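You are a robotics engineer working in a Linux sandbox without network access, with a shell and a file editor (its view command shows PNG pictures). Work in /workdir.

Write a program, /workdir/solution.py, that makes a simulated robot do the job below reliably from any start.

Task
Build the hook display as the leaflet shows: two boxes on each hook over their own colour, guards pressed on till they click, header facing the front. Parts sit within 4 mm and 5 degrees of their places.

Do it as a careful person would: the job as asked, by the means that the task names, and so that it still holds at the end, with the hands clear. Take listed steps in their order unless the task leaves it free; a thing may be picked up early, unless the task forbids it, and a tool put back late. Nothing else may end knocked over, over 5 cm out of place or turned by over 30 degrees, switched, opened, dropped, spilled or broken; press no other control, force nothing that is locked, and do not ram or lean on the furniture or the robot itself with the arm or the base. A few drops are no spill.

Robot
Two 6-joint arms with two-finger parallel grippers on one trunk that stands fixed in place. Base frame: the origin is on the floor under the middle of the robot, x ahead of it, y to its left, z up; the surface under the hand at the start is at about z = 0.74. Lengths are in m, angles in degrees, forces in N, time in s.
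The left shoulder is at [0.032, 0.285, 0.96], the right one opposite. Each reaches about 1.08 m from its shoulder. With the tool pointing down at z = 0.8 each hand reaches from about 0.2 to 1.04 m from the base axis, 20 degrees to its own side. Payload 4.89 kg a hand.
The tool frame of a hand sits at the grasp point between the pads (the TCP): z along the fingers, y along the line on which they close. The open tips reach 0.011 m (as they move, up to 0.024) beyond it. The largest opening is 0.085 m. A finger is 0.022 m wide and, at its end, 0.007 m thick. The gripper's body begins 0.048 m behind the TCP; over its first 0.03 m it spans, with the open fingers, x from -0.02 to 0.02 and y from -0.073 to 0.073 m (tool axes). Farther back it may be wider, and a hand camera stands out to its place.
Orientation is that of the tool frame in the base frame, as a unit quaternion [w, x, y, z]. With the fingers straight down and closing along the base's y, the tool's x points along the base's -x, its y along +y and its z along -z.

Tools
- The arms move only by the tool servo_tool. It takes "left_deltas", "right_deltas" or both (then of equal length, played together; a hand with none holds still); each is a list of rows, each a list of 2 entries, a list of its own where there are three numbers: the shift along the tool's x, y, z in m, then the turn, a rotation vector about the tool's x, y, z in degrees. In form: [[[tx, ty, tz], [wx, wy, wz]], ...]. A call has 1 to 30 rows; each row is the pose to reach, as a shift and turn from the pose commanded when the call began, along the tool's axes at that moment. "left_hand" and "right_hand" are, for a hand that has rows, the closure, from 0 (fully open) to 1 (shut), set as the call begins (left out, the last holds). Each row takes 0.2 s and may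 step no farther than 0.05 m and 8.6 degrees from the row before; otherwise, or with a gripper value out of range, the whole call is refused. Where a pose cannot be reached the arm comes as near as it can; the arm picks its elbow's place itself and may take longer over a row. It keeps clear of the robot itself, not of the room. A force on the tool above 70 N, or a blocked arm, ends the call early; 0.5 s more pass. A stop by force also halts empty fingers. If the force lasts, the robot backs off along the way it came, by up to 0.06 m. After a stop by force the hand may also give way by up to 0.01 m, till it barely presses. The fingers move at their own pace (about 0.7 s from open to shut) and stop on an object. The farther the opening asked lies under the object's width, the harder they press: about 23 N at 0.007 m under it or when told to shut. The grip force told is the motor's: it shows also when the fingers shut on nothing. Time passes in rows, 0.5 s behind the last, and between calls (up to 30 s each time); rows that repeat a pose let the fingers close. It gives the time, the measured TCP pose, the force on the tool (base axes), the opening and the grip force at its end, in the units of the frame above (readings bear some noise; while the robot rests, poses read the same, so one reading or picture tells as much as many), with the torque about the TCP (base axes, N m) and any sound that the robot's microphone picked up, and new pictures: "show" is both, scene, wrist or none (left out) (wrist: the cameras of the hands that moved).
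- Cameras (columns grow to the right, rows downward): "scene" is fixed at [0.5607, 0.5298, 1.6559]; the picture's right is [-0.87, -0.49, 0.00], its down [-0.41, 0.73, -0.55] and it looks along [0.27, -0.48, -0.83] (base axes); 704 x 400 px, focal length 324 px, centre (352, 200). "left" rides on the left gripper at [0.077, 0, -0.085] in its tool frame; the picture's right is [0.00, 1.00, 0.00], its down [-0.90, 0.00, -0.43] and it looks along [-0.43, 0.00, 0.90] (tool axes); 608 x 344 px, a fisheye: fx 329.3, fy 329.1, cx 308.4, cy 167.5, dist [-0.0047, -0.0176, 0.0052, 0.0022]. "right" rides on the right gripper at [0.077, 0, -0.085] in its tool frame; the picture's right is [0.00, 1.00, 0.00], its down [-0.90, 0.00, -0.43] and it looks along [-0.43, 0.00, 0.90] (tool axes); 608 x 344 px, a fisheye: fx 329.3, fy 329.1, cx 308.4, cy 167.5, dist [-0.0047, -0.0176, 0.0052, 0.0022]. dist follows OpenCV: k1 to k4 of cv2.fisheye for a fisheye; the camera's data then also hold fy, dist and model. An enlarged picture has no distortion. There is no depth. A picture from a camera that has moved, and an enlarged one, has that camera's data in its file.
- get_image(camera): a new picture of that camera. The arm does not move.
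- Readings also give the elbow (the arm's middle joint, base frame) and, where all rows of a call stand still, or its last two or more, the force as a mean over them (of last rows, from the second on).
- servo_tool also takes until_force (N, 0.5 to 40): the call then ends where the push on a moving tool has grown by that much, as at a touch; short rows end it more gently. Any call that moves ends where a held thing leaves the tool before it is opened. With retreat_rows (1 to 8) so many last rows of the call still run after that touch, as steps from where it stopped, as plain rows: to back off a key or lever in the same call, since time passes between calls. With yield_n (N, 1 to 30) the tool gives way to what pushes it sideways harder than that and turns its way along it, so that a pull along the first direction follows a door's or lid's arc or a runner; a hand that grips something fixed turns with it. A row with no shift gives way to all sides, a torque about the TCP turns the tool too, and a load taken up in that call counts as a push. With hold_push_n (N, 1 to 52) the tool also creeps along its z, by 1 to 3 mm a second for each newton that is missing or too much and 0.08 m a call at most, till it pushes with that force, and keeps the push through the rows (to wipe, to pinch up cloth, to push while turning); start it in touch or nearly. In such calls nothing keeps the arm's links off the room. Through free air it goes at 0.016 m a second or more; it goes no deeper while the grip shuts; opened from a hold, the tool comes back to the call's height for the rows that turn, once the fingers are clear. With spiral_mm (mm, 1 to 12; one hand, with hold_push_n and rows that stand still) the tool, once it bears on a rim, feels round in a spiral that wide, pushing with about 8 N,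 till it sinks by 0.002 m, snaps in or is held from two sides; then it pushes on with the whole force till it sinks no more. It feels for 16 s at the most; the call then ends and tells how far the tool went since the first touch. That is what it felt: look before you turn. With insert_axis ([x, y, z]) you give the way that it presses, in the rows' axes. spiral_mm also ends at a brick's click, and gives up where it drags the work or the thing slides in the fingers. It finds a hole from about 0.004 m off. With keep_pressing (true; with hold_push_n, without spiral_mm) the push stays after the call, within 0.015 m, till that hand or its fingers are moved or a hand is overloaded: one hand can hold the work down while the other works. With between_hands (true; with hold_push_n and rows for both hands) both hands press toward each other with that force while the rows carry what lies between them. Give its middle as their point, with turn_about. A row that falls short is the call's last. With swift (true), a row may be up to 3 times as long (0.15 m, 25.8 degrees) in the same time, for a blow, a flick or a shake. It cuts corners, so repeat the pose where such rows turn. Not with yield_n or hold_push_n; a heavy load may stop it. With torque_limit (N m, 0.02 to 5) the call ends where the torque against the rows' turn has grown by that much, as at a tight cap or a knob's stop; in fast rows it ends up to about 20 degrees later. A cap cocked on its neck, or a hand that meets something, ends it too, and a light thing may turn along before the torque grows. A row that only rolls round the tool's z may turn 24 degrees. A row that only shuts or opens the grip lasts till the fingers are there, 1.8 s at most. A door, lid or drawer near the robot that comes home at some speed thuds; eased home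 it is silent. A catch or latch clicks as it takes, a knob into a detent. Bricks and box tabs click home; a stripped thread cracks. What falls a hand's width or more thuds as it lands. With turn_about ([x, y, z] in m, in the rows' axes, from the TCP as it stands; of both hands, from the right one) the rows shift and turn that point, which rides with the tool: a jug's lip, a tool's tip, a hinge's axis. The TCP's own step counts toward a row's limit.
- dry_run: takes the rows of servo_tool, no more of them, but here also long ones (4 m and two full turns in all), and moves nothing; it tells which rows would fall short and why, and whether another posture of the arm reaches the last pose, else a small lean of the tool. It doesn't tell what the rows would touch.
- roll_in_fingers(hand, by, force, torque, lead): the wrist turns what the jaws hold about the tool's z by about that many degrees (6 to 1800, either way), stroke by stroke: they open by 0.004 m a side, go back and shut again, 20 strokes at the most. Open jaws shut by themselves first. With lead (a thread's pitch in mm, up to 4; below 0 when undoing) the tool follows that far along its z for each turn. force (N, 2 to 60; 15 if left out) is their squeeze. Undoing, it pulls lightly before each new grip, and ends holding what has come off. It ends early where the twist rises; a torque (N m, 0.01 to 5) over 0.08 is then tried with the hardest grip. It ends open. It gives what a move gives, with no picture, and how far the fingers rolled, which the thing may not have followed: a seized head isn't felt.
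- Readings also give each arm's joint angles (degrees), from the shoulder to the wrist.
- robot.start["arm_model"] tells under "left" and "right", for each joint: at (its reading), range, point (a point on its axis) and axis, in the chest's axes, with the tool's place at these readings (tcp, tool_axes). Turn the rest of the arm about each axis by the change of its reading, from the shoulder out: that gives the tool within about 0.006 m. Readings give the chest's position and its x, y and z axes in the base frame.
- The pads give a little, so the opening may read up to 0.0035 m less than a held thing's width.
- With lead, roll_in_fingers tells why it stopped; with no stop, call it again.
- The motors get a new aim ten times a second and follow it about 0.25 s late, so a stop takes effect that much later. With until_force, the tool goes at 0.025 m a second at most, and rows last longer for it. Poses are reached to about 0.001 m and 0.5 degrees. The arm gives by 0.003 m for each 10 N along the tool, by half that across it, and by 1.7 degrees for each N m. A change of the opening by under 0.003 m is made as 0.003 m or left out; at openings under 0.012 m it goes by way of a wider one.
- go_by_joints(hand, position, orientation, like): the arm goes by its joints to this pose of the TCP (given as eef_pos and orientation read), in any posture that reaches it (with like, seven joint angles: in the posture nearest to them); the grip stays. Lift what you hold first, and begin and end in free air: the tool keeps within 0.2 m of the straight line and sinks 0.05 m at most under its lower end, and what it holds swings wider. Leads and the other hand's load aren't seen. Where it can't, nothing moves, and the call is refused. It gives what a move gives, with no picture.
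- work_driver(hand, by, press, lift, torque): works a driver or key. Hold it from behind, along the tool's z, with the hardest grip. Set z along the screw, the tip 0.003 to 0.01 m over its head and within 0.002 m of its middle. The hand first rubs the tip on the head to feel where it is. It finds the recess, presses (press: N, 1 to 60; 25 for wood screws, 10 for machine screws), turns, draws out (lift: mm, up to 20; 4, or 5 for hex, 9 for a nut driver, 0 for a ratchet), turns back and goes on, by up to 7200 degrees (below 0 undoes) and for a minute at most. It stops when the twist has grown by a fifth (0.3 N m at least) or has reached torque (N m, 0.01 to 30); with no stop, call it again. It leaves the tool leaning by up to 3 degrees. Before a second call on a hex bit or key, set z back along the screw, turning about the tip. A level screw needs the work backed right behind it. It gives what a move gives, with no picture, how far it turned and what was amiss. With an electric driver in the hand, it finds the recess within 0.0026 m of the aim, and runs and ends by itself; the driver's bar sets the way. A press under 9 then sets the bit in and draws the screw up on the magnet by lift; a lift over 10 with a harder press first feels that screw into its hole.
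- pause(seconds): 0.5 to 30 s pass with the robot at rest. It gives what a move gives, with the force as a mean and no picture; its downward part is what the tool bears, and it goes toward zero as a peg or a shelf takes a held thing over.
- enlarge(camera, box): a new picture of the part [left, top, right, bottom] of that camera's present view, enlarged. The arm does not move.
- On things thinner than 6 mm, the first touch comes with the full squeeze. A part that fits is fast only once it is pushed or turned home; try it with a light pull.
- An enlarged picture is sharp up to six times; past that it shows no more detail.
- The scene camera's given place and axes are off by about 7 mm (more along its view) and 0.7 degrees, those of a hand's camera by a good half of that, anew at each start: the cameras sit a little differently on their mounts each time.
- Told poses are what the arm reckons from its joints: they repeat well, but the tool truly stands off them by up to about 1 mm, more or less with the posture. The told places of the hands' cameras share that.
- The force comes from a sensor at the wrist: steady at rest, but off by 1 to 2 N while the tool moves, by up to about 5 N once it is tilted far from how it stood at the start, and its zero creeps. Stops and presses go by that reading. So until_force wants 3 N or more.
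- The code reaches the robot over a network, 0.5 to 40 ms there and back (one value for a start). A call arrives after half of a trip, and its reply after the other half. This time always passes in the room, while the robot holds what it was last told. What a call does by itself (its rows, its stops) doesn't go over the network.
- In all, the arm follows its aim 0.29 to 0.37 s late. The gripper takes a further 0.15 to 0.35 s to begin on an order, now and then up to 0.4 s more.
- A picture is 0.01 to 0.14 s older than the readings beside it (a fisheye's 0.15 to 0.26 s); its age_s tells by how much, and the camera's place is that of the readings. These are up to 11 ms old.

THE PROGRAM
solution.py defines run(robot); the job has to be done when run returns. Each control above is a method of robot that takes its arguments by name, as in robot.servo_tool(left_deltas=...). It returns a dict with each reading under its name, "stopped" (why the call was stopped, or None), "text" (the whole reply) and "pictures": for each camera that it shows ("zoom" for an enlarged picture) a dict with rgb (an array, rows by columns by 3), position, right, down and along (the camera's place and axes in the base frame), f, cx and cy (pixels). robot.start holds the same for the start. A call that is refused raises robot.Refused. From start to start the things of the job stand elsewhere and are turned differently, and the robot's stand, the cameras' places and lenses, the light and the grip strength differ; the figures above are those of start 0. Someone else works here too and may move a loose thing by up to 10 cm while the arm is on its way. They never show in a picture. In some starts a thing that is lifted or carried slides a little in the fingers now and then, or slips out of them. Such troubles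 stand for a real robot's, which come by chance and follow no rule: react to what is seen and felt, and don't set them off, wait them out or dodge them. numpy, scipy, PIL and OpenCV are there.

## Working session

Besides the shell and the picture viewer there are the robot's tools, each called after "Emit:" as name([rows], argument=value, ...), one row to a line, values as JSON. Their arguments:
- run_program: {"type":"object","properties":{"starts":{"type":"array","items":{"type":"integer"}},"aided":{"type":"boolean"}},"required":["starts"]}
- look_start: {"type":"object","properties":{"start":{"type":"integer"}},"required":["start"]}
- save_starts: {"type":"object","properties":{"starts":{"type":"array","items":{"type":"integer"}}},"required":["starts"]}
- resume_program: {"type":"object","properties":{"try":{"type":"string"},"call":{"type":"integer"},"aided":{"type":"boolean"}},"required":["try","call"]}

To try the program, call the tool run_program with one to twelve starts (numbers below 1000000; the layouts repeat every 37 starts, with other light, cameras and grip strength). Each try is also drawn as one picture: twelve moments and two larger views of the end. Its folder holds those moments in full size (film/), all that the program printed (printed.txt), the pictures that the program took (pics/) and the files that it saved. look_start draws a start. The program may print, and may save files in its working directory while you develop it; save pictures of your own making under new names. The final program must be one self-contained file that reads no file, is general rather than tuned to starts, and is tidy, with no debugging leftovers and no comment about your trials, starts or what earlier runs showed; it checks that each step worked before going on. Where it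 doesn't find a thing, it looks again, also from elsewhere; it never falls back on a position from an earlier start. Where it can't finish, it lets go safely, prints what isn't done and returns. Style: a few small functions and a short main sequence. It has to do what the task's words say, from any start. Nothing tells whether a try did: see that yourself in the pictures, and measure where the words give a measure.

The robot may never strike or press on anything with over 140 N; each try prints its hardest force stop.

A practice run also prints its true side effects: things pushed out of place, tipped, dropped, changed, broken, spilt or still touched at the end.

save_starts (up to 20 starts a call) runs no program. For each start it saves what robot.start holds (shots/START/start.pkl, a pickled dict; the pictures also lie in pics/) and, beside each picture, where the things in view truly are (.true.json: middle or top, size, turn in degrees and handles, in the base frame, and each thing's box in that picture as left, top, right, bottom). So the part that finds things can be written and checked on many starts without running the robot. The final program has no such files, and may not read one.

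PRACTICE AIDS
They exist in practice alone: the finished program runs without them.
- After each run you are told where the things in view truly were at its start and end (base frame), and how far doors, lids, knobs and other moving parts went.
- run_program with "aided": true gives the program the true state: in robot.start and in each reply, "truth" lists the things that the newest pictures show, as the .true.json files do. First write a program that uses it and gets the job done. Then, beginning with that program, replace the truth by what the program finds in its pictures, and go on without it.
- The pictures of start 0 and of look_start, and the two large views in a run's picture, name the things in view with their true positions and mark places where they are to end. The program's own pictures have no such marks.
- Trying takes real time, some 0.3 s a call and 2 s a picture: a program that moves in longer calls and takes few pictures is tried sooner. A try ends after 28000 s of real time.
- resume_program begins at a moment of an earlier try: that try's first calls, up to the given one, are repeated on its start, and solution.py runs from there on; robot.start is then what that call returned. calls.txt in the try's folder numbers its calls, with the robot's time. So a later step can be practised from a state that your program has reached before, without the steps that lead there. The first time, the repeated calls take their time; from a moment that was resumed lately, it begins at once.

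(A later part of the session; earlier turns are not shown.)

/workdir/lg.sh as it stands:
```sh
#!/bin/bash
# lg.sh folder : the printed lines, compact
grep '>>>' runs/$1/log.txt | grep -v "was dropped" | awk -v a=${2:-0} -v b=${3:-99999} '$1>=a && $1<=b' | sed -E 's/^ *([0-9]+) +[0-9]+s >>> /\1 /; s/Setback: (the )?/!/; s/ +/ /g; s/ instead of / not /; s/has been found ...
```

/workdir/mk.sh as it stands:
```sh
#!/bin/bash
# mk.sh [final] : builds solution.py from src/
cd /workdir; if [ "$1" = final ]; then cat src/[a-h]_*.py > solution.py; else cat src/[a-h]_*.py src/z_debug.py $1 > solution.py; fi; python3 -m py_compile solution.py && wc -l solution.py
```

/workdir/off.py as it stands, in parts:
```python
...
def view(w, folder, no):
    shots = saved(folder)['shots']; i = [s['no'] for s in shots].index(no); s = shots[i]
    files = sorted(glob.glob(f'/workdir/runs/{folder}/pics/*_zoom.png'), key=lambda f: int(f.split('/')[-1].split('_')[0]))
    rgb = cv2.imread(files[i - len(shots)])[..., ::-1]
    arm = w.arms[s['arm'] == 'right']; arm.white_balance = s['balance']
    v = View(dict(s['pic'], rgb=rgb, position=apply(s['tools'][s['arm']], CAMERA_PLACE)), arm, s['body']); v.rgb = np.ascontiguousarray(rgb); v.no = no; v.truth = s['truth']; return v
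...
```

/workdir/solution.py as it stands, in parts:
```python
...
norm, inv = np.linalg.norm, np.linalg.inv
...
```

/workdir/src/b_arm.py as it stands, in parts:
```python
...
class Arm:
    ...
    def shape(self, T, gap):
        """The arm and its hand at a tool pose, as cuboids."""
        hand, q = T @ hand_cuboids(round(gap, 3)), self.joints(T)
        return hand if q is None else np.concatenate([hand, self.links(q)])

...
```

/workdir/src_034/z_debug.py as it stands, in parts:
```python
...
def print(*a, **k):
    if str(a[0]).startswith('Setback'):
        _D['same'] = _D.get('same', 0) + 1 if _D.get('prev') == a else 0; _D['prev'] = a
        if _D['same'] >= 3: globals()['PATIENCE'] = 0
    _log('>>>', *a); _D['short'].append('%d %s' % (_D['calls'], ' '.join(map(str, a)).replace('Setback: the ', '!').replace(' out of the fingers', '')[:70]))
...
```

View /workdir/runs/035_start29/film.png

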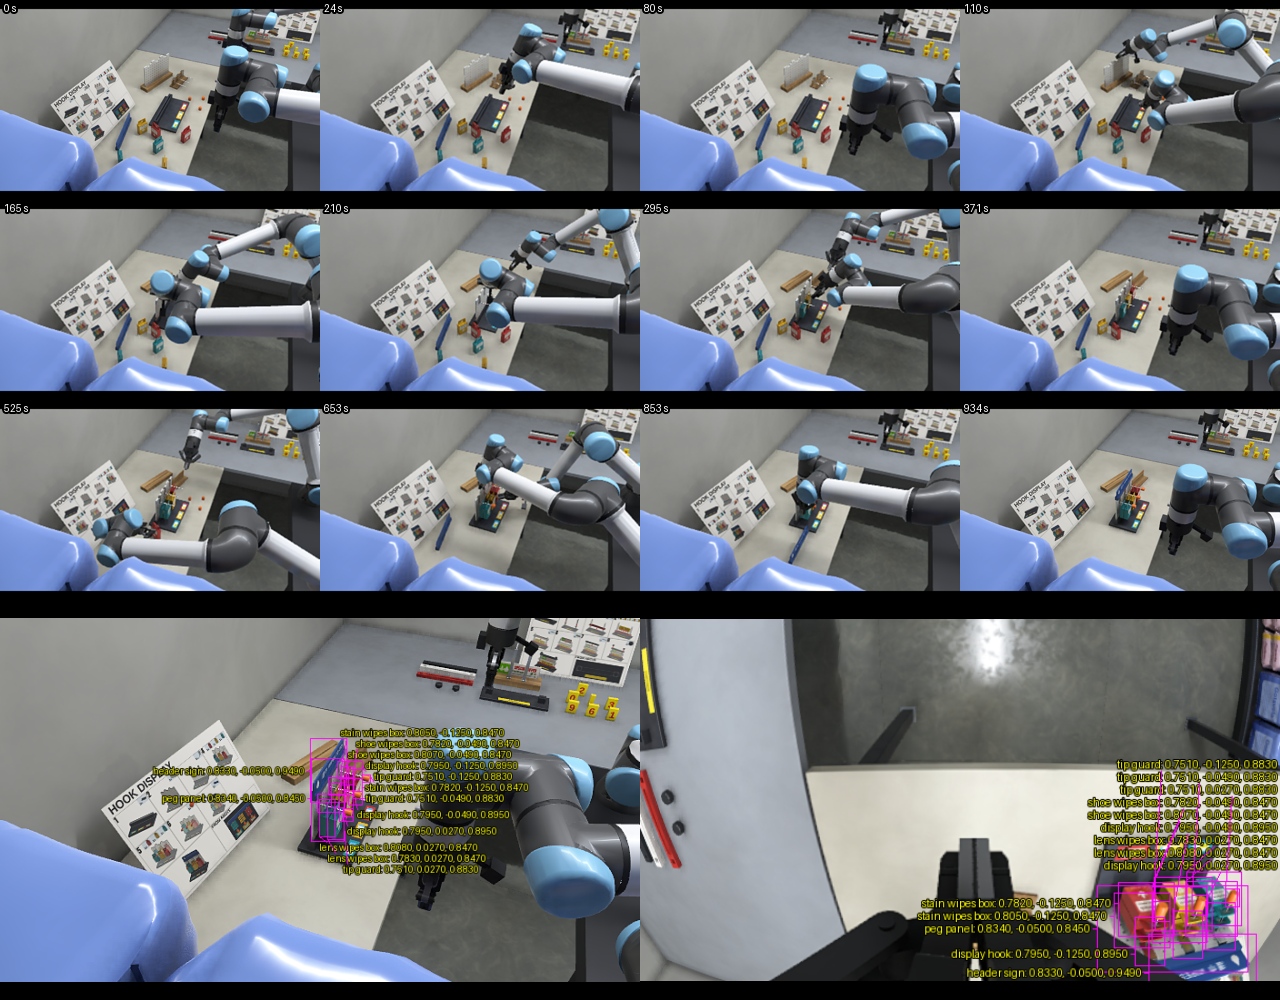

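Emit:
run_program(starts=[31,32,33,34,35,36])

```text
start 31: the program ran to its end; ended at 1476 s after 752 calls; force stops 0; side effects: none; picture: runs/036_start31/film.png
truly, at the start (base frame, m): peg panel middle [1.042, -0.371, 0.835], turned -120.0 degrees; header sign middle [0.812, 0.268, 0.768], turned -89.0 degrees; display hook middle [0.824, -0.367, 0.779], turned -91.0 degrees; lens wipes box middle [0.745, 0.174, 0.787], turned 128.0 degrees; lens wipes box middle [0.89, 0.311, 0.787], turned -28.0 degrees; display hook middle [0.823, -0.417, 0.779], turned -91.0 degrees; shoe wipes box middle [0.735, 0.247, 0.787], turned -109.0 degrees; shoe wipes box middle [0.854, 0.095, 0.787], turned -73.0 degrees; display hook middle [0.823, -0.467, 0.779], turned -91.0 degrees; stain wipes box middle [0.739, 0.089, 0.787], turned -125.0 degrees; stain wipes box middle [0.924, 0.22, 0.787], turned 146.0 degrees; tip guard middle [0.718, -0.257, 0.75], turned -72.0 degrees; tip guard middle [0.707, -0.294, 0.75], turned -99.0 degrees; tip guard middle [0.72, -0.463, 0.75], turned -61.0 degrees; night pad pack middle [0.466, 0.814, 0.85], turned -1.0 degrees; night pad pack middle [0.597, 0.814, 0.85], turned -1.0 degrees
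truly, at the end (base frame, m): peg panel middle [0.889, -0.099, 0.845], turned -90.0 degrees; header sign middle [0.888, -0.099, 0.949], turned -90.0 degrees; display hook middle [0.849, -0.023, 0.895], turned -90.0 degrees; lens wipes box middle [0.836, -0.023, 0.847], turned 90.0 degrees; lens wipes box middle [0.862, -0.023, 0.847], turned -90.0 degrees; display hook middle [0.849, -0.098, 0.895], turned -90.0 degrees; shoe wipes box middle [0.84, -0.099, 0.847], turned -90.0 degrees; shoe wipes box middle [0.862, -0.098, 0.847], turned -90.0 degrees; display hook middle [0.849, -0.174, 0.895], turned -90.0 degrees; stain wipes box middle [0.837, -0.174, 0.847], turned -90.0 degrees; stain wipes box middle [0.863, -0.174, 0.847], turned 91.0 degrees; tip guard middle [0.806, -0.099, 0.883], turned -91.0 degrees; tip guard middle [0.806, -0.023, 0.883], turned -90.0 degrees; tip guard middle [0.806, -0.174, 0.883], turned -91.0 degrees; night pad pack middle [0.65, 0.812, 1.117], turned 1.0 degrees
Setback: the fingers met something on their way.
Setback: the guard over teal did not click.
Setback: the panel is not where it was.
Setback: the guard over red did not click.
The header met resistance; lining it up again.
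The header met resistance; lining it up again.
The header met resistance; lining it up again.
The header met resistance; lining it up again.
The header met resistance; lining it up again.
The display is built.

start 32: the program ran to its end; ended at 678 s after 358 calls; force stops 0; side effects: none; picture: runs/036_start32/film.png
truly, at the start (base frame, m): peg panel middle [1.028, -0.358, 0.835], turned -61.0 degrees; header sign middle [0.939, 0.172, 0.768], turned 70.0 degrees; display hook middle [0.831, -0.338, 0.779], turned -117.0 degrees; lens wipes box middle [0.777, 0.188, 0.787], turned -107.0 degrees; lens wipes box middle [0.848, 0.314, 0.787], turned -53.0 degrees; display hook middle [0.808, -0.382, 0.779], turned -117.0 degrees; shoe wipes box middle [0.719, 0.318, 0.787], turned -121.0 degrees; shoe wipes box middle [0.932, 0.01, 0.787], turned -83.0 degrees; display hook middle [0.786, -0.427, 0.779], turned -117.0 degrees; stain wipes box middle [0.652, 0.008, 0.787], turned -55.0 degrees; stain wipes box middle [0.846, 0.094, 0.787], turned -136.0 degrees; tip guard middle [0.637, -0.314, 0.75], turned -166.0 degrees; tip guard middle [0.746, -0.319, 0.75], turned -36.0 degrees; tip guard middle [0.639, -0.417, 0.75], turned -108.0 degrees; hook rest middle [0.833, -0.395, 0.768], turned -117.0 degrees; display foot middle [0.795, -0.1, 0.763], turned -90.0 degrees
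truly, at the end (base frame, m): peg panel middle [0.834, -0.1, 0.845], turned -90.0 degrees; header sign middle [0.834, -0.1, 0.949], turned -90.0 degrees; display hook middle [0.795, -0.023, 0.895], turned -90.0 degrees; lens wipes box middle [0.805, -0.023, 0.847], turned -90.0 degrees; lens wipes box middle [0.783, -0.023, 0.847], turned -90.0 degrees; display hook middle [0.795, -0.099, 0.895], turned -90.0 degrees; shoe wipes box middle [0.808, -0.099, 0.847], turned -90.0 degrees; shoe wipes box middle [0.783, -0.099, 0.847], turned -90.0 degrees; display hook middle [0.795, -0.176, 0.895], turned -90.0 degrees; stain wipes box middle [0.808, -0.176, 0.847], turned -90.0 degrees; stain wipes box middle [0.784, -0.176, 0.847], turned -90.0 degrees; tip guard middle [0.751, -0.099, 0.883], turned -86.0 degrees; tip guard middle [0.751, -0.023, 0.883], turned -102.0 degrees; tip guard middle [0.751, -0.176, 0.883], turned -90.0 degrees; night pad pack middle [0.6, 0.812, 1.117], turned 1.0 degrees
The display is built.

start 33: the program ran to its end; ended at 763 s after 388 calls; force stops 0; side effects: none; picture: runs/036_start33/film.png
truly, at the start (base frame, m): peg panel middle [1.03, -0.258, 0.835], turned -115.0 degrees; header sign middle [0.893, 0.476, 0.768], turned -17.0 degrees; display hook middle [0.837, -0.257, 0.779], turned -91.0 degrees; lens wipes box middle [0.679, 0.244, 0.787], turned -97.0 degrees; lens wipes box middle [0.9, 0.381, 0.787], turned 65.0 degrees; display hook middle [0.836, -0.307, 0.779], turned -91.0 degrees; shoe wipes box middle [0.818, 0.264, 0.787], turned -119.0 degrees; shoe wipes box middle [0.883, 0.183, 0.787], turned 125.0 degrees; display hook middle [0.835, -0.357, 0.779], turned -91.0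 degrees; stain wipes box middle [0.674, 0.11, 0.787], turned -91.0 degrees; stain wipes box middle [0.949, 0.255, 0.787], turned -103.0 degrees; tip guard middle [0.679, -0.126, 0.75], turned -73.0 degrees; tip guard middle [0.734, -0.145, 0.75], turned -24.0 degrees; tip guard middle [0.776, -0.198, 0.75], turned -89.0 degrees; hook rest middle [0.864, -0.307, 0.768], turned -91.0 degrees
truly, at the end (base frame, m): peg panel middle [0.884, 0.0, 0.845], turned -90.0 degrees; header sign middle [0.883, 0.0, 0.949], turned -90.0 degrees; display hook middle [0.845, 0.076, 0.895], turned -90.0 degrees; lens wipes box middle [0.856, 0.076, 0.847], turned -90.0 degrees; lens wipes box middle [0.834, 0.076, 0.847], turned 90.0 degrees; display hook middle [0.845, 0.001, 0.895], turned -90.0 degrees; shoe wipes box middle [0.857, 0.001, 0.847], turned -90.0 degrees; shoe wipes box middle [0.833, 0.001, 0.847], turned 90.0 degrees; display hook middle [0.845, -0.075, 0.895], turned -90.0 degrees; stain wipes box middle [0.858, -0.075, 0.847], turned -90.0 degrees; stain wipes box middle [0.833, -0.075, 0.847], turned -90.0 degrees; tip guard middle [0.801, 0.076, 0.883], turned -86.0 degrees; tip guard middle [0.801, 0.001, 0.883], turned -106.0 degrees; tip guard middle [0.801, -0.075, 0.883], turned -93.0 degrees
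Setback: the fingers shut at 0.0 mm instead of 18 mm.
The display is built.

start 34: the program ran to its end; ended at 1029 s after 518 calls; force stops 0; side effects: none; picture: runs/036_start34/film.png
truly, at the start (base frame, m): peg panel middle [1.029, -0.316, 0.835], turned -67.0 degrees; header sign middle [1.004, -0.034, 0.768], turned -66.0 degrees; display hook middle [0.855, -0.189, 0.779], turned -108.0 degrees; lens wipes box middle [0.822, 0.258, 0.787], turned -96.0 degrees; lens wipes box middle [0.816, 0.427, 0.787], turned -50.0 degrees; display hook middle [0.84, -0.237, 0.779], turned -108.0 degrees; shoe wipes box middle [0.741, 0.266, 0.787], turned 22.0 degrees; shoe wipes box middle [0.958, 0.214, 0.787], turned -115.0 degrees; display hook middle [0.824, -0.284, 0.779], turned -108.0 degrees; stain wipes box middle [0.721, 0.114, 0.787], turned -90.0 degrees; stain wipes box middle [0.768, 0.188, 0.787], turned -69.0 degrees; tip guard middle [0.703, -0.167, 0.75], turned -16.0 degrees; tip guard middle [0.704, -0.247, 0.75], turned -95.0 degrees; tip guard middle [0.7, -0.297, 0.75], turned -70.0 degrees; hook rest middle [0.866, -0.245, 0.768], turned -108.0 degrees
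truly, at the end (base frame, m): peg panel middle [0.884, 0.0, 0.845], turned -90.0 degrees; header sign middle [0.883, 0.001, 0.949], turned -90.0 degrees; display hook middle [0.845, 0.077, 0.895], turned -90.0 degrees; lens wipes box middle [0.855, 0.077, 0.847], turned -90.0 degrees; lens wipes box middle [0.832, 0.077, 0.847], turned -90.0 degrees; display hook middle [0.845, 0.001, 0.895], turned -90.0 degrees; shoe wipes box middle [0.831, 0.001, 0.847], turned 90.0 degrees; shoe wipes box middle [0.858, 0.001, 0.847], turned -90.0 degrees; display hook middle [0.845, -0.076, 0.895], turned -90.0 degrees; stain wipes box middle [0.857, -0.076, 0.847], turned -90.0 degrees; stain wipes box middle [0.833, -0.076, 0.847], turned -90.0 degrees; tip guard middle [0.801, 0.077, 0.883], turned 141.0 degrees; tip guard middle [0.801, 0.001, 0.883], turned -90.0 degrees; tip guard middle [0.801, -0.076, 0.883], turned -91.0 degrees
Setback: a yellow box is not where it was.
The display is built.

start 35: the program ran to its end; ended at 807 s after 428 calls; force stops 0; side effects: none; picture: runs/036_start35/film.png
truly, at the start (base frame, m): peg panel middle [0.959, -0.331, 0.835], turned -75.0 degrees; header sign middle [0.936, 0.144, 0.768], turned 90.0 degrees; display hook middle [0.767, -0.319, 0.779], turned -58.0 degrees; lens wipes box middle [0.661, 0.21, 0.787], turned -97.0 degrees; lens wipes box middle [0.785, 0.334, 0.787], turned -51.0 degrees; display hook middle [0.793, -0.361, 0.779], turned -58.0 degrees; shoe wipes box middle [0.696, 0.35, 0.787], turned -69.0 degrees; shoe wipes box middle [0.805, 0.123, 0.787], turned -87.0 degrees; display hook middle [0.819, -0.404, 0.779], turned -58.0 degrees; stain wipes box middle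 [0.667, 0.031, 0.787], turned -126.0 degrees; stain wipes box middle [0.898, 0.207, 0.787], turned -92.0 degrees; tip guard middle [0.673, -0.224, 0.75], turned 78.0 degrees; tip guard middle [0.665, -0.294, 0.75], turned -127.0 degrees; tip guard middle [0.645, -0.366, 0.75], turned -92.0 degrees; hook rest middle [0.817, -0.347, 0.768], turned -58.0 degrees; display foot middle [0.795, -0.05, 0.763], turned -90.0 degrees
truly, at the end (base frame, m): peg panel middle [0.834, -0.05, 0.845], turned -90.0 degrees; header sign middle [0.834, -0.049, 0.949], turned -90.0 degrees; display hook middle [0.795, 0.027, 0.895], turned -90.0 degrees; lens wipes box middle [0.807, 0.027, 0.847], turned -90.0 degrees; lens wipes box middle [0.782, 0.026, 0.847], turned -90.0 degrees; display hook middle [0.795, -0.049, 0.895], turned -90.0 degrees; shoe wipes box middle [0.808, -0.049, 0.847], turned -90.0 degrees; shoe wipes box middle [0.781, -0.049, 0.847], turned -90.0 degrees; display hook middle [0.795, -0.126, 0.895], turned -90.0 degrees; stain wipes box middle [0.806, -0.126, 0.847], turned -90.0 degrees; stain wipes box middle [0.782, -0.126, 0.847], turned -90.0 degrees; tip guard middle [0.751, 0.027, 0.883], turned 90.0 degrees; tip guard middle [0.751, -0.049, 0.883], turned -89.0 degrees; tip guard middle [0.751, -0.126, 0.883], turned -91.0 degrees
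The display is built.

start 36: the program ran to its end; ended at 656 s after 340 calls; force stops 0; side effects: none; picture: runs/036_start36/film.png
truly, at the start (base frame, m): peg panel middle [0.989, -0.243, 0.835], turned -72.0 degrees; header sign middle [0.955, 0.254, 0.768], turned -124.0 degrees; display hook middle [0.818, -0.305, 0.779], turned -79.0 degrees; lens wipes box middle [0.742, 0.222, 0.787], turned -42.0 degrees; lens wipes box middle [0.765, 0.309, 0.787], turned -66.0 degrees; display hook middle [0.827, -0.354, 0.779], turned -79.0 degrees; shoe wipes box middle [0.651, 0.256, 0.787], turned -97.0 degrees; shoe wipes box middle [0.812, 0.146, 0.787], turned 105.0 degrees; display hook middle [0.836, -0.404, 0.779], turned -79.0 degrees; stain wipes box middle [0.673, 0.151, 0.787], turned -111.0 degrees; stain wipes box middle [0.819, 0.222, 0.787], turned -74.0 degrees; tip guard middle [0.671, -0.259, 0.75], turned -71.0 degrees; tip guard middle [0.64, -0.341, 0.75], turned -93.0 degrees; tip guard middle [0.692, -0.348, 0.75], turned -102.0 degrees; display foot middle [0.795, -0.05, 0.763], turned -90.0 degrees; hook rest middle [0.854, -0.349, 0.768], turned -79.0 degrees
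truly, at the end (base frame, m): peg panel middle [0.834, -0.05, 0.845], turned -90.0 degrees; header sign middle [0.834, -0.049, 0.949], turned -90.0 degrees; display hook middle [0.795, 0.027, 0.895], turned -90.0 degrees; lens wipes box middle [0.807, 0.027, 0.847], turned -90.0 degrees; lens wipes box middle [0.784, 0.027, 0.847], turned -90.0 degrees; display hook middle [0.795, -0.05, 0.895], turned -90.0 degrees; shoe wipes box middle [0.783, -0.05, 0.847], turned -90.0 degrees; shoe wipes box middle [0.809, -0.05, 0.847], turned 90.0 degrees; display hook middle [0.795, -0.125, 0.895], turned -90.0 degrees; stain wipes box middle [0.782, -0.125, 0.847], turned -90.0 degrees; stain wipes box middle [0.808, -0.125, 0.847], turned -90.0 degrees; tip guard middle [0.751, 0.027, 0.883], turned -91.0 degrees; tip guard middle [0.751, -0.125, 0.883], turned -91.0 degrees; tip guard middle [0.751, -0.05, 0.883], turned -91.0 degrees
The display is built.
```

```bash
cd /workdir && cmp solution.py final_035.py && echo same && cat > score36.py <<'E'
import numpy as np
# true end positions (mm) as reported by runs 035/036: foot xy, panel, header, hooks, boxes, guards
R={
25:((795,-100),(834,-100),(833,-100),[(795,-23),(795,-99),(795,-175)],[(805,-23),(783,-23),(781,-99),(806,-99),(805,-175),(781,-175)],[(751,-23),(751,-99),(751,-175)]),
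26:((795,-150),(834,-150),(833,-150),[(795,-73),(795,-150),(795,-225)],[(805,-73),(782,-73),(807,-150),(781,-150),(785,-225),(808,-225)],[(751,-73),(751,-150),(751,-225)]),
27:((795,-150),(834,-150),(833,-149),[(795,-74),(795,-149),(795,-225)],[(805,-74),(782,-74),(782,-149),(806,-149),(806,-225),(783,-225)],[(751,-74),(751,-149),(751,-225)]),
28:((845,0),(884,0),(883,0),[(845,77),(845,1),(845,-75)],[(831,77),(855,77),(855,1),(832,1),(855,-75),(832,-75)],[(801,77),(801,1),(801,-75)]),
29:((795,-50),(834,-50),(833,-50),[(795,27),(795,-49),(795,-125)],[(808,27),(783,27),(807,-49),(782,-49),(805,-125),(782,-125)],[(751,27),(751,-49),(751,-125)]),
30:((845,0),(884,0),(883,1),[(845,77),(845,1),(845,-75)],[(832,77),(857,77),(857,1),(833,1),(833,-75),(858,-75)],[(801,77),(801,1),(801,-75)]),
31:((845,-100),(889,-99),(888,-99),[(849,-23),(849,-98),(849,-174)],[(836,-23),(862,-23),(840,-99),(862,-98),(837,-174),(863,-174)],[(806,-23),(806,-99),(806,-174)]),
32:((795,-100),(834,-100),(834,-100),[(795,-23),(795,-99),(795,-176)],[(805,-23),(783,-23),(808,-99),(783,-99),(808,-176),(784,-176)],[(751,-23),(751,-99),(751,-176)]),
33:((845,0),(884,0),(883,0),[(845,76),(845,1),(845,-75)],[(856,76),(834,76),(857,1),(833,1),(858,-75),(833,-75)],[(801,76),(801,1),(801,-75)]),
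34:((845,0),(884,0),(883,1),[(845,77),(845,1),(845,-76)],[(855,77),(832,77),(831,1),(858,1),(857,-76),(833,-76)],[(801,77),(801,1),(801,-76)]),
35:((795,-50),(834,-50),(834,-49),[(795,27),(795,-49),(795,-126)],[(807,27),(782,26),(808,-49),(781,-49),(806,-126),(782,-126)],[(751,27),(751,-49),(751,-126)]),
36:((795,-50),(834,-50),(834,-49),[(795,27),(795,-50),(795,-125)],[(807,27),(784,27),(783,-50),(809,-50),(782,-125),(808,-125)],[(751,27),(751,-50),(751,-125)])}
Y=(76,0,-76)
def worst(P,T,z,zt,f): return max(min(np.linalg.norm([p[0]-f[0]-t[0],p[1]-f[1]-t[1],z-763-zt]) for p in P) for t in T)
def row(s,f):
    _,p,h,H,B,G=R[s]
    print(s,f,'panel %.1f hooks %.1f boxes %.1f guards %.1f header %.1f'%(worst([p],[(40,0)],845,82.5,f),worst(H,[(1,y) for y in Y],895,133.5,f),worst(B,[(x,y) for x in (12.5,-12) for y in Y],847,84,f),worst(G,[(-43,y) for y in Y],883,122,f),worst([h],[(40,0)],949,186,f)))
for s in R: row(s,R[s][0])
row(31,(849.7,-99))
E
python3 score36.py; ls runs/036_start31 runs/036_start31/film; head -c 900 runs/036_start31/calls.txt; echo; grep -n -i "stop\|heard\|snap\|click" runs/036_start31/calls.txt | cut -c1-220 | head -40
```

```text
same
25 (795, -100) panel 1.1 hooks 2.1 boxes 2.7 guards 2.4 header 2.0
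26 (795, -150) panel 1.1 hooks 2.1 boxes 2.7 guards 2.4 header 2.0
27 (795, -150) panel 1.1 hooks 2.1 boxes 2.5 guards 2.4 header 2.2
28 (845, 0) panel 1.1 hooks 2.1 boxes 2.7 guards 2.4 header 2.0
29 (795, -50) panel 1.1 hooks 2.1 boxes 2.7 guards 2.4 header 2.0
30 (845, 0) panel 1.1 hooks 2.1 boxes 1.4 guards 2.4 header 2.2
31 (845, -100) panel 4.2 hooks 3.9 boxes 7.1 guards 4.9 header 3.2
32 (795, -100) panel 1.1 hooks 2.1 boxes 2.7 guards 2.4 header 1.0
33 (845, 0) panel 1.1 hooks 2.1 boxes 1.5 guards 2.4 header 2.0
34 (845, 0) panel 1.1 hooks 2.1 boxes 2.7 guards 2.4 header 2.2
35 (795, -50) panel 1.1 hooks 2.1 boxes 2.2 guards 2.4 header 1.4
36 (795, -50) panel 1.1 hooks 2.1 boxes 1.5 guards 2.4 header 1.4
31 (849.7, -99) panel 0.9 hooks 2.5 boxes 2.3 guards 2.3 header 1.7
runs/036_start31:
calls.txt
film
film.png
pics
printed.txt
solution.py

runs/036_start31/film:
00_0s.png
01_61s.png
02_104s.png
03_159s.png
04_236s.png
05_332s.png
06_519s.png
07_727s.png
08_947s.png
09_1113s.png
10_1304s.png
11_1476s.png
1 2.7 s servo_tool
2 4.5 s servo_tool
3 7.6 s servo_tool
4 7.6 s enlarge
5 11.8 s servo_tool
6 14.5 s servo_tool
7 18.4 s servo_tool
8 18.4 s enlarge
9 21.5 s servo_tool
10 21.5 s enlarge
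11 26.5 s servo_tool
12 26.5 s enlarge
13 30.6 s servo_tool
14 33.9 s servo_tool
15 33.9 s enlarge
16 37.0 s servo_tool
17 37.0 s enlarge
18 41.9 s servo_tool
19 41.9 s enlarge
20 61.2 s servo_tool
21 64.1 s servo_tool
22 64.1 s enlarge
23 66.4 s servo_tool
24 66.4 s enlarge
25 73.2 s servo_tool
26 74.2 s servo_tool
27 74.2 s enlarge
28 80.3 s servo_tool
29 85.4 s servo_tool
30 85.4 s enlarge
31 87.8 s servo_tool
32 87.8 s enlarge
33 94.5 s servo_tool
34 95.8 s servo_tool
35 95.8 s enlarge
36 104.1 s servo_tool
37 105.5 s servo_tool
38 105.5 s enlarge
39 107.1 s servo_tool
40 108.3 s servo_tool
41 111.0 s servo_tool
42 112.1 s servo_tool
43 114.2 s servo_tool
44 118.6 s servo_tool
45 122.7 s servo_tool
```

View /workdir/runs/036_start31/film.png

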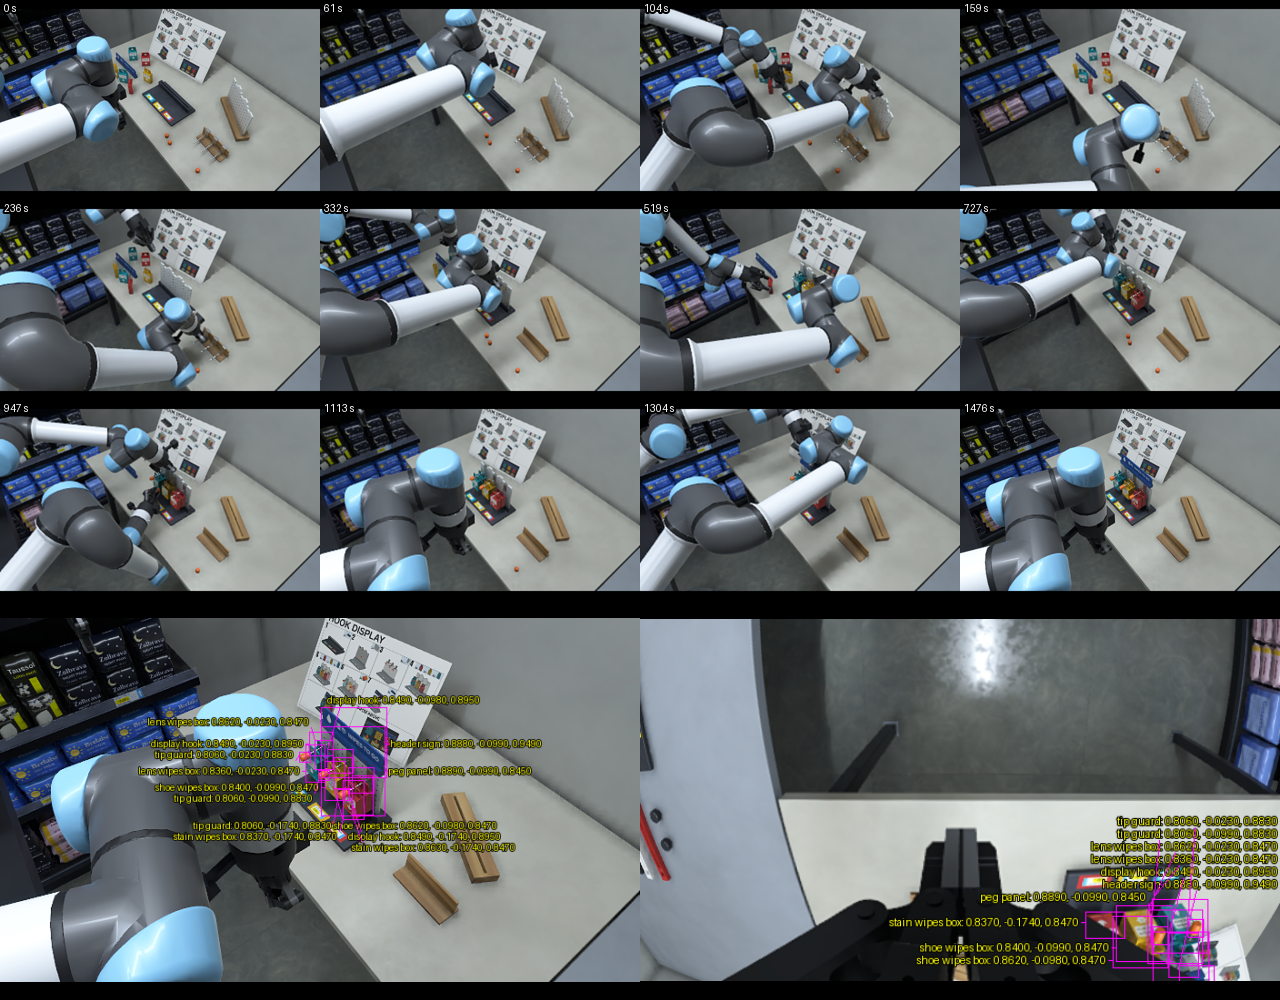

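```bash
cd /workdir && python3 - <<'E'
import glob, cv2, numpy as np
ims=[]
for d in sorted(glob.glob('runs/03[56]_start*')):
    f=sorted(glob.glob(d+'/pics/*_zoom.png'),key=lambda f:int(f.split('/')[-1].split('_')[0]))
    best=f[-1]
    im=cv2.imread(best); im=cv2.resize(im,(400,int(400*im.shape[0]/im.shape[1])),interpolation=cv2.INTER_AREA)
    im=cv2.copyMakeBorder(im,0,max(0,400-im.shape[0]),0,0,cv2.BORDER_CONSTANT)[:400]
    cv2.putText(im,d[-2:],(5,28),0,1,(0,0,255),2); ims.append(im)
cv2.imwrite('v/ends.png',np.vstack([np.hstack(ims[i:i+4]) for i in range(0,12,4)]))
E
./mk.sh
```

```text
2097 solution.py
```

View /workdir/v/ends.png

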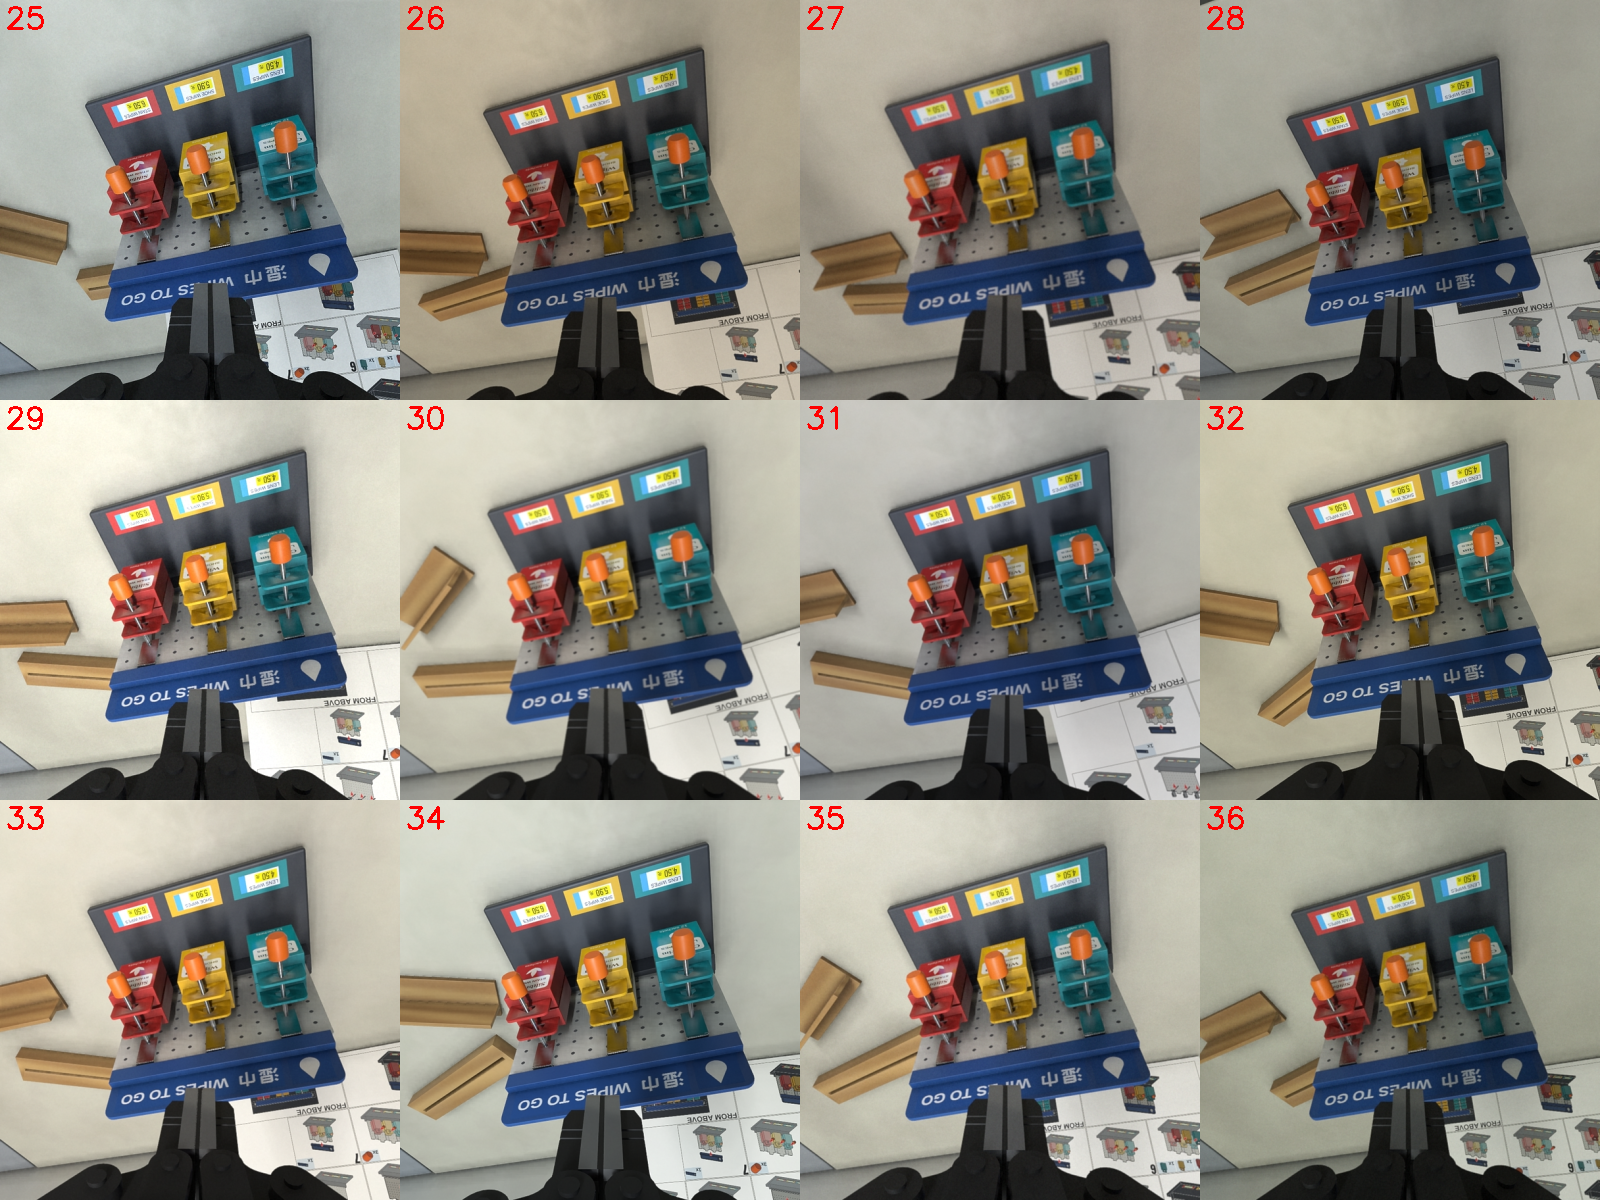

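Emit:
run_program(starts=[31,27], aided=true)

```text
start 31: the program ran to its end; ended at 1097 s after 542 calls; force stops 0; side effects: none; picture: runs/037_start31/film.png
truly, at the start (base frame, m): peg panel middle [1.042, -0.371, 0.835], turned -120.0 degrees; header sign middle [0.812, 0.268, 0.768], turned -89.0 degrees; display hook middle [0.824, -0.367, 0.779], turned -91.0 degrees; lens wipes box middle [0.745, 0.174, 0.787], turned 128.0 degrees; lens wipes box middle [0.89, 0.311, 0.787], turned -28.0 degrees; display hook middle [0.823, -0.417, 0.779], turned -91.0 degrees; shoe wipes box middle [0.735, 0.247, 0.787], turned -109.0 degrees; shoe wipes box middle [0.854, 0.095, 0.787], turned -73.0 degrees; display hook middle [0.823, -0.467, 0.779], turned -91.0 degrees; stain wipes box middle [0.739, 0.089, 0.787], turned -125.0 degrees; stain wipes box middle [0.924, 0.22, 0.787], turned 146.0 degrees; tip guard middle [0.718, -0.257, 0.75], turned -72.0 degrees; tip guard middle [0.707, -0.294, 0.75], turned -99.0 degrees; tip guard middle [0.72, -0.463, 0.75], turned -61.0 degrees; night pad pack middle [0.466, 0.814, 0.85], turned -1.0 degrees; night pad pack middle [0.597, 0.814, 0.85], turned -1.0 degrees
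truly, at the end (base frame, m): peg panel middle [0.884, -0.1, 0.845], turned -90.0 degrees; header sign middle [0.883, -0.1, 0.949], turned -90.0 degrees; display hook middle [0.845, -0.024, 0.895], turned -90.0 degrees; lens wipes box middle [0.831, -0.024, 0.847], turned 90.0 degrees; lens wipes box middle [0.859, -0.024, 0.847], turned -90.0 degrees; display hook middle [0.845, -0.099, 0.895], turned -90.0 degrees; shoe wipes box middle [0.832, -0.099, 0.847], turned -90.0 degrees; shoe wipes box middle [0.856, -0.099, 0.847], turned 90.0 degrees; display hook middle [0.845, -0.176, 0.895], turned -90.0 degrees; stain wipes box middle [0.833, -0.176, 0.847], turned -90.0 degrees; stain wipes box middle [0.859, -0.176, 0.847], turned 90.0 degrees; tip guard middle [0.801, -0.024, 0.883], turned -87.0 degrees; tip guard middle [0.801, -0.099, 0.883], turned -90.0 degrees; tip guard middle [0.802, -0.176, 0.883], turned -93.0 degrees; night pad pack middle [0.65, 0.812, 1.117], turned 1.0 degrees
TRUE panel 1.1; hook 2.1; box 2 -1 2 -2 -1 -0 2.0; guard 2.4; header 2.0
152 amiss rear yellow box gone | 152 !yellow box is not in its place. | 377 The header met resistance; lining it up again. | 382 The header met resistance; lining it up again. | 387 The header met resistance; lining it up again. | 392 The header met resistance; lining it up again. | 397 The header met resistance; lining it up again. | 402 The header met resistance; lining it up again. | 403 !heade ... ['539 The display is built.'] | real 1216 s

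start 27: the program ran to its end; ended at 681 s after 347 calls; force stops 0; side effects: none; picture: runs/037_start27/film.png
truly, at the start (base frame, m): peg panel middle [1.048, -0.398, 0.835], turned -101.0 degrees; header sign middle [0.99, -0.023, 0.768], turned -68.0 degrees; display hook middle [0.898, -0.394, 0.779], turned -89.0 degrees; lens wipes box middle [0.766, 0.042, 0.787], turned -68.0 degrees; lens wipes box middle [0.838, 0.22, 0.787], turned -57.0 degrees; display hook middle [0.899, -0.444, 0.779], turned -89.0 degrees; shoe wipes box middle [0.7, 0.246, 0.787], turned -112.0 degrees; shoe wipes box middle [0.88, 0.077, 0.787], turned -129.0 degrees; display hook middle [0.9, -0.494, 0.779], turned -89.0 degrees; stain wipes box middle [0.633, 0.053, 0.787], turned -88.0 degrees; stain wipes box middle [0.82, 0.123, 0.787], turned -91.0 degrees; tip guard middle [0.822, -0.342, 0.75], turned -74.0 degrees; tip guard middle [0.793, -0.467, 0.75], turned -143.0 degrees; tip guard middle [0.811, -0.418, 0.75], turned -48.0 degrees; display foot middle [0.795, -0.15, 0.763], turned -90.0 degrees
truly, at the end (base frame, m): peg panel middle [0.834, -0.15, 0.845], turned -90.0 degrees; header sign middle [0.834, -0.149, 0.949], turned -90.0 degrees; display hook middle [0.795, -0.073, 0.895], turned -90.0 degrees; lens wipes box middle [0.807, -0.073, 0.847], turned -90.0 degrees; lens wipes box middle [0.785, -0.073, 0.847], turned -90.0 degrees; display hook middle [0.795, -0.149, 0.895], turned -90.0 degrees; shoe wipes box middle [0.782, -0.149, 0.847], turned -90.0 degrees; shoe wipes box middle [0.807, -0.149, 0.847], turned -90.0 degrees; display hook middle [0.795, -0.225, 0.895], turned -90.0 degrees; stain wipes box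 middle [0.808, -0.225, 0.847], turned -90.0 degrees; stain wipes box middle [0.783, -0.225, 0.847], turned -90.0 degrees; tip guard middle [0.751, -0.073, 0.883], turned -95.0 degrees; tip guard middle [0.751, -0.225, 0.883], turned -89.0 degrees; tip guard middle [0.751, -0.149, 0.883], turned -94.0 degrees; night pad pack middle [0.6, 0.762, 1.117], turned 1.0 degrees; night pad pack middle [0.73, 0.762, 1.117], turned 1.0 degrees
TRUE panel 1.1; hook 2.1; box -0 -0 1 2 -1 -0 2.2; guard 2.4; header 1.4
344 The display is built. ...  | real 761 s
```

```bash
cd /workdir && cp final_035.py solution.py && cmp solution.py final_035.py && echo restored
```

```text
restored
```

```bash
cd /workdir && grep SURVEY runs/037_start31/log.txt | cut -c1-400; awk '$1>=360 && $1<=404' runs/037_start31/log.txt | cut -c1-165 | grep -v "find\|near" | head -60; echo ...; ./lg.sh 037_start31; echo; awk '$1>=404' runs/037_start31/log.txt | grep -i "header\|stopped\| at " | cut -c1-150 | head -24; echo ...;  awk '$1>=134 && $1<=153' runs/037_start31/log.txt | cut -c1-150
```

```text
 35  96s SURVEY ('teal', 'yellow', 'red') ['foo', 'pan', 'hoo', 'pan', 'hea', 'tea', 'tea', 'yel', 'yel', 'red', 'red', 'gua', 'gua', 'gua', 'hoo', 'hoo', 'hoo'] [array([ 2. ,  2.1,  2.8,  0.7,  0. , -0.6]), array([ 0.5,  1.7, -4.9,  0.1,  0.2, -0. ])]
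362 726s    refit panel [361, 362] q 0.87 ok [0.5 0.5 0. ] [-0.   0.2 -0. ] E [-0.3  0.1  0.5] tilt 1
362 726s    refit guard [361, 362] q 0.90 ok [-0.4  0.1 -1.4] [-0.1 -0.4 -0.6] E [-0.9 -0.1 -0.4] tilt 92
362 726s CHECK guard over red [-1.4  0.1  0.4] 0.7 deg done
362 726s PICK header left grip 56 cost 1.8 [810.6 267.4 768. ]
365 733s    refit header [365] q 0.46 ok [-1.9  0.5 -0.1] [ 0.2  0.2 -0. ] E [-3.3 -0.  -0.1] tilt 0
371 743s    gap 4.1 force [-1.7 -1.4  1.9]
376 754s    refit panel [375, 376] q 0.92 ok [ 1.2 -0.4  0. ] [-0.   0.2 -0.1] E [ 0.9 -0.3  0.5] tilt 1
376 754s    refit header [375, 376] q 0.81 ok [ 0.2 -0.1  1.6] [-0.1 -0.7 -1.1] E [-0.7 -0.4  0.9] tilt 0
377 756s    stopped: row 5 (left hand): the force on the tool changed by as much as was asked; the comman
377 756s      at [0.3 0.5 7.3] [-1.  -0.6  3. ] [886.2 -99.8 935.4]
377 756s >>> The header met resistance; lining it up again.
381 760s    refit panel [380, 381] q 0.88 ok [ 0.3  0.3 -0. ] [ 0.  -0.1  0.1] E [ 1.2 -0.1  0.5] tilt 1
381 760s    refit header [380, 381] q 0.79 ok [-0.5 -1.   0.6] [-0.   0.1  0.2] E [-1.6 -1.4  1.3] tilt 1
382 762s    stopped: row 5 (left hand): the force on the tool changed by as much as was asked; the comman
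382 762s      at [ 0.3 -0.3  8.5] [-1.4 -1.5  3.9] [ 886.4 -100.3  936.5]
382 762s >>> The header met resistance; lining it up again.
386 765s    refit panel [385, 386] q 0.92 ok [ 0.4 -0.1 -0. ] [ 0. -0.  0.] E [ 1.6 -0.2  0.5] tilt 1
386 765s    refit header [385, 386] q 0.82 ok [ 0.7  1.3 -0.2] [-0.2 -0.4 -0.4] E [-0.8  0.2  0.8] tilt 1
387 768s    stopped: row 5 (left hand): the force on the tool changed by as much as was asked; the comman
387 768s      at [-0.5  0.2  8. ] [-2.2 -0.9  3.4] [886.9 -98.9 936.1]
387 768s >>> The header met resistance; lining it up again.
391 771s    refit panel [390, 391] q 0.87 ok [-0.1 -0.3 -0. ] [ 0.  -0.2 -0.1] E [ 1.5 -0.5  0.5] tilt 1
391 771s    refit header [390, 391] q 0.78 ok [-0.7 -1.7  0.7] [-0.2  0.3  0.4] E [-1.8 -1.2  1.9] tilt 1
392 773s    stopped: row 5 (left hand): the force on the tool changed by as much as was asked; the comman
392 773s      at [ 0.2 -0.3  8.6] [-2.1 -1.3  3.2] [ 885.3 -101.8  936.7]
392 773s >>> The header met resistance; lining it up again.
396 777s    refit panel [395, 396] q 0.92 ok [-0.   0.4 -0. ] [ 0.  -0.1  0.1] E [ 1.5 -0.1  0.5] tilt 1
396 777s    refit header [395, 396] q 0.82 ok [ 0.9  1.5 -0.8] [-0.5 -0.6 -0.4] E [-1.1  0.3  0.6] tilt 1
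397 779s    stopped: row 5 (left hand): the force on the tool changed by as much as was asked; the comman
397 779s      at [-0.2 -0.5  7.8] [-0.9 -1.2  3.8] [ 886.7 -101.6  935.8]
397 779s >>> The header met resistance; lining it up again.
401 781s    refit panel [400, 401] q 0.91 ok [ 0.2 -0.2  0. ] [ 0. -0. -0.] E [ 1.7 -0.3  0.5] tilt 1
401 781s    refit header [400, 401] q 0.82 ok [ 0.2  0.1 -0.3] [-0.2  0.6 -0.3] E [ 0.  -0.2  0.6] tilt 1
402 784s    stopped: row 5 (left hand): the force on the tool changed by as much as was asked; the comman
402 784s      at [-1.4 -0.1  3.9] [-1.4 -1.4  4.4] [883.7 -99.4 931.9]
402 784s >>> The header met resistance; lining it up again.
403 785s >>> Setback: the header does not go in.
403 785s RECOVER
403 785s >>> set down header
...
152 amiss rear yellow box gone|152 !yellow box is not in its place.|377 The header met resistance.|382 The header met resistance.|387 The header met resistance.|392 The header met resistance.|397 The header met resistance.|402 The header met resistance.|403 !header does not go in.|403 set down header|434 amiss front teal box [3.3 0.2 1.1] 0.6|463 !header is not where it was.|514 The header met resistance.|539 The display is built.|


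405 790s    refit header [405] q 0.47 ok [-2.4 -0.5 -1.2] [1.3 1.1 1.7] E [-2.8  0.2 -0.6] tilt 1
434 855s    find header [([810, 268, 767], 'E [-0.5  0.1 -0. ] tilt 0', [0.0, -0.0, 1.0])]
444 889s    find header [([811, 268, 768], 'E [0.3 0.  0. ] tilt 0', [-0.0, -0.0, 1.0])]
459 913s PICK header left grip 56 cost 1.8 [811.3 268.  768. ]
463 926s    refit header [463] q 0.43 FAILED [0. 0. 0.] [-0. -0. -0.] E [0.3 0.  0. ] tilt 0
463 926s >>> Setback: the header is not where it was.
490 987s    near header None
490 987s    find header [([810, 267, 768], 'E [-0.8 -0.4  0. ] tilt 0', [-0.0, 0.0, 1.0])]
500 1019s    find header [([812, 267, 768], 'E [ 1.  -0.1  0. ] tilt 0', [-0.0, -0.0, 1.0])]
500 1019s PICK header left grip 63 cost 1.8 [812.  267.9 768. ]
503 1029s    refit header [503] q 0.82 ok [-0.7 -2.4  0.1] [0.  0.2 0. ] E [ 0.3 -2.5  0.1] tilt 0
513 1047s    refit header [512, 513] q 0.88 ok [-0.8  0.7  2.5] [-0.2 -0.6 -1. ] E [-1.4 -1.3  2. ] tilt 0
514 1049s    stopped: row 5 (left hand): the force on the tool changed by as much as was asked; the comman
514 1049s      at [ 0.6 -0.1  9.2] [-1.7 -0.6  3.7] [ 886.4 -100.6  937.2]
514 1049s >>> The header met resistance; lining it up again.
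518 1052s    refit header [517, 518] q 0.76 ok [ 1.8  1.9 -1.3] [ 0.5 -0.3  1. ] E [-0.2 -0.1  0.6] tilt 1
524 1059s    refit header [523, 524] q 0.88 ok [-2.9 -1.4 -0.2] [ 0.3 -0.   0.1] E [ 0.2 -1.   0.8] tilt 1
524 1059s CHECK header [-2.3 -1.   0.8] 0.3 deg done
535 1086s    refit header [527, 529, 533, 535] q 0.90 ok [ 2.6  1.2 -0.8] [-0.2 -0.2 -0. ] E [ 0.6  0.1 -0. ] tilt 1
535 1086s CHECK header [ 0.3  0.2 -0.1] 0.2 deg done
...
136 278s    refit yellow box [136] q 0.52 ok [-1.9 -4.  -0.2] [ 0.1 -0.2 -0.6] E [-2.  -3.1 -0.2] tilt 0
141 287s    gap 49.6 force [-2.1  0.3  1.6]
146 298s    refit panel [145, 146] q 0.51 FAILED [0. 0. 0.] [-0.  0. -0.] E [1.1 0.5 0.5] tilt 1
146 298s    refit panel [145, 146] q 0.58 FAILED [0. 0. 0.] [-0.  0. -0.] E [1.1 0.5 0.5] tilt 1
146 298s    refit panel [145, 146] q 0.58 FAILED [0. 0. 0.] [-0.  0. -0.] E [1.1 0.5 0.5] tilt 1
146 298s    refit panel [145, 146] q 0.51 ok [0.5 0.9 0. ] [-0.  -0.   0.1] E [1.6 1.4 0.6] tilt 1
146 298s    refit yellow box [145, 146] q 0.54 ok [ 2.5 -1.6  3.3] [-0.4 -2.   0.6] E [-0.6 -2.6  3.3] tilt 1
148 305s    open left [861.1 -98.4 801.1] [-5.9  0.1  2.6]
152 308s    refit panel [151, 152] q 0.73 ok [0.1 0.4 0. ] [-0.   0.1  0.1] E [1.6 1.8 0.6] tilt 1
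152 308s    refit yellow box [151, 152] q 0.15 FAILED [0. 0. 0.] [-0.  0. -0.] E [ 48.2 -11.2  81.1] tilt 90
152 308s    refit yellow box [151, 152] q 0.12 FAILED [0. 0. 0.] [-0.  0. -0.] E [ 48.2 -11.2  81.1] tilt 90
152 308s CHECK rear yellow box gone NOT DONE
152 308s >>> amiss rear yellow box gone
152 308s >>> Setback: the yellow box is not in its place.
152 308s RECOVER
```

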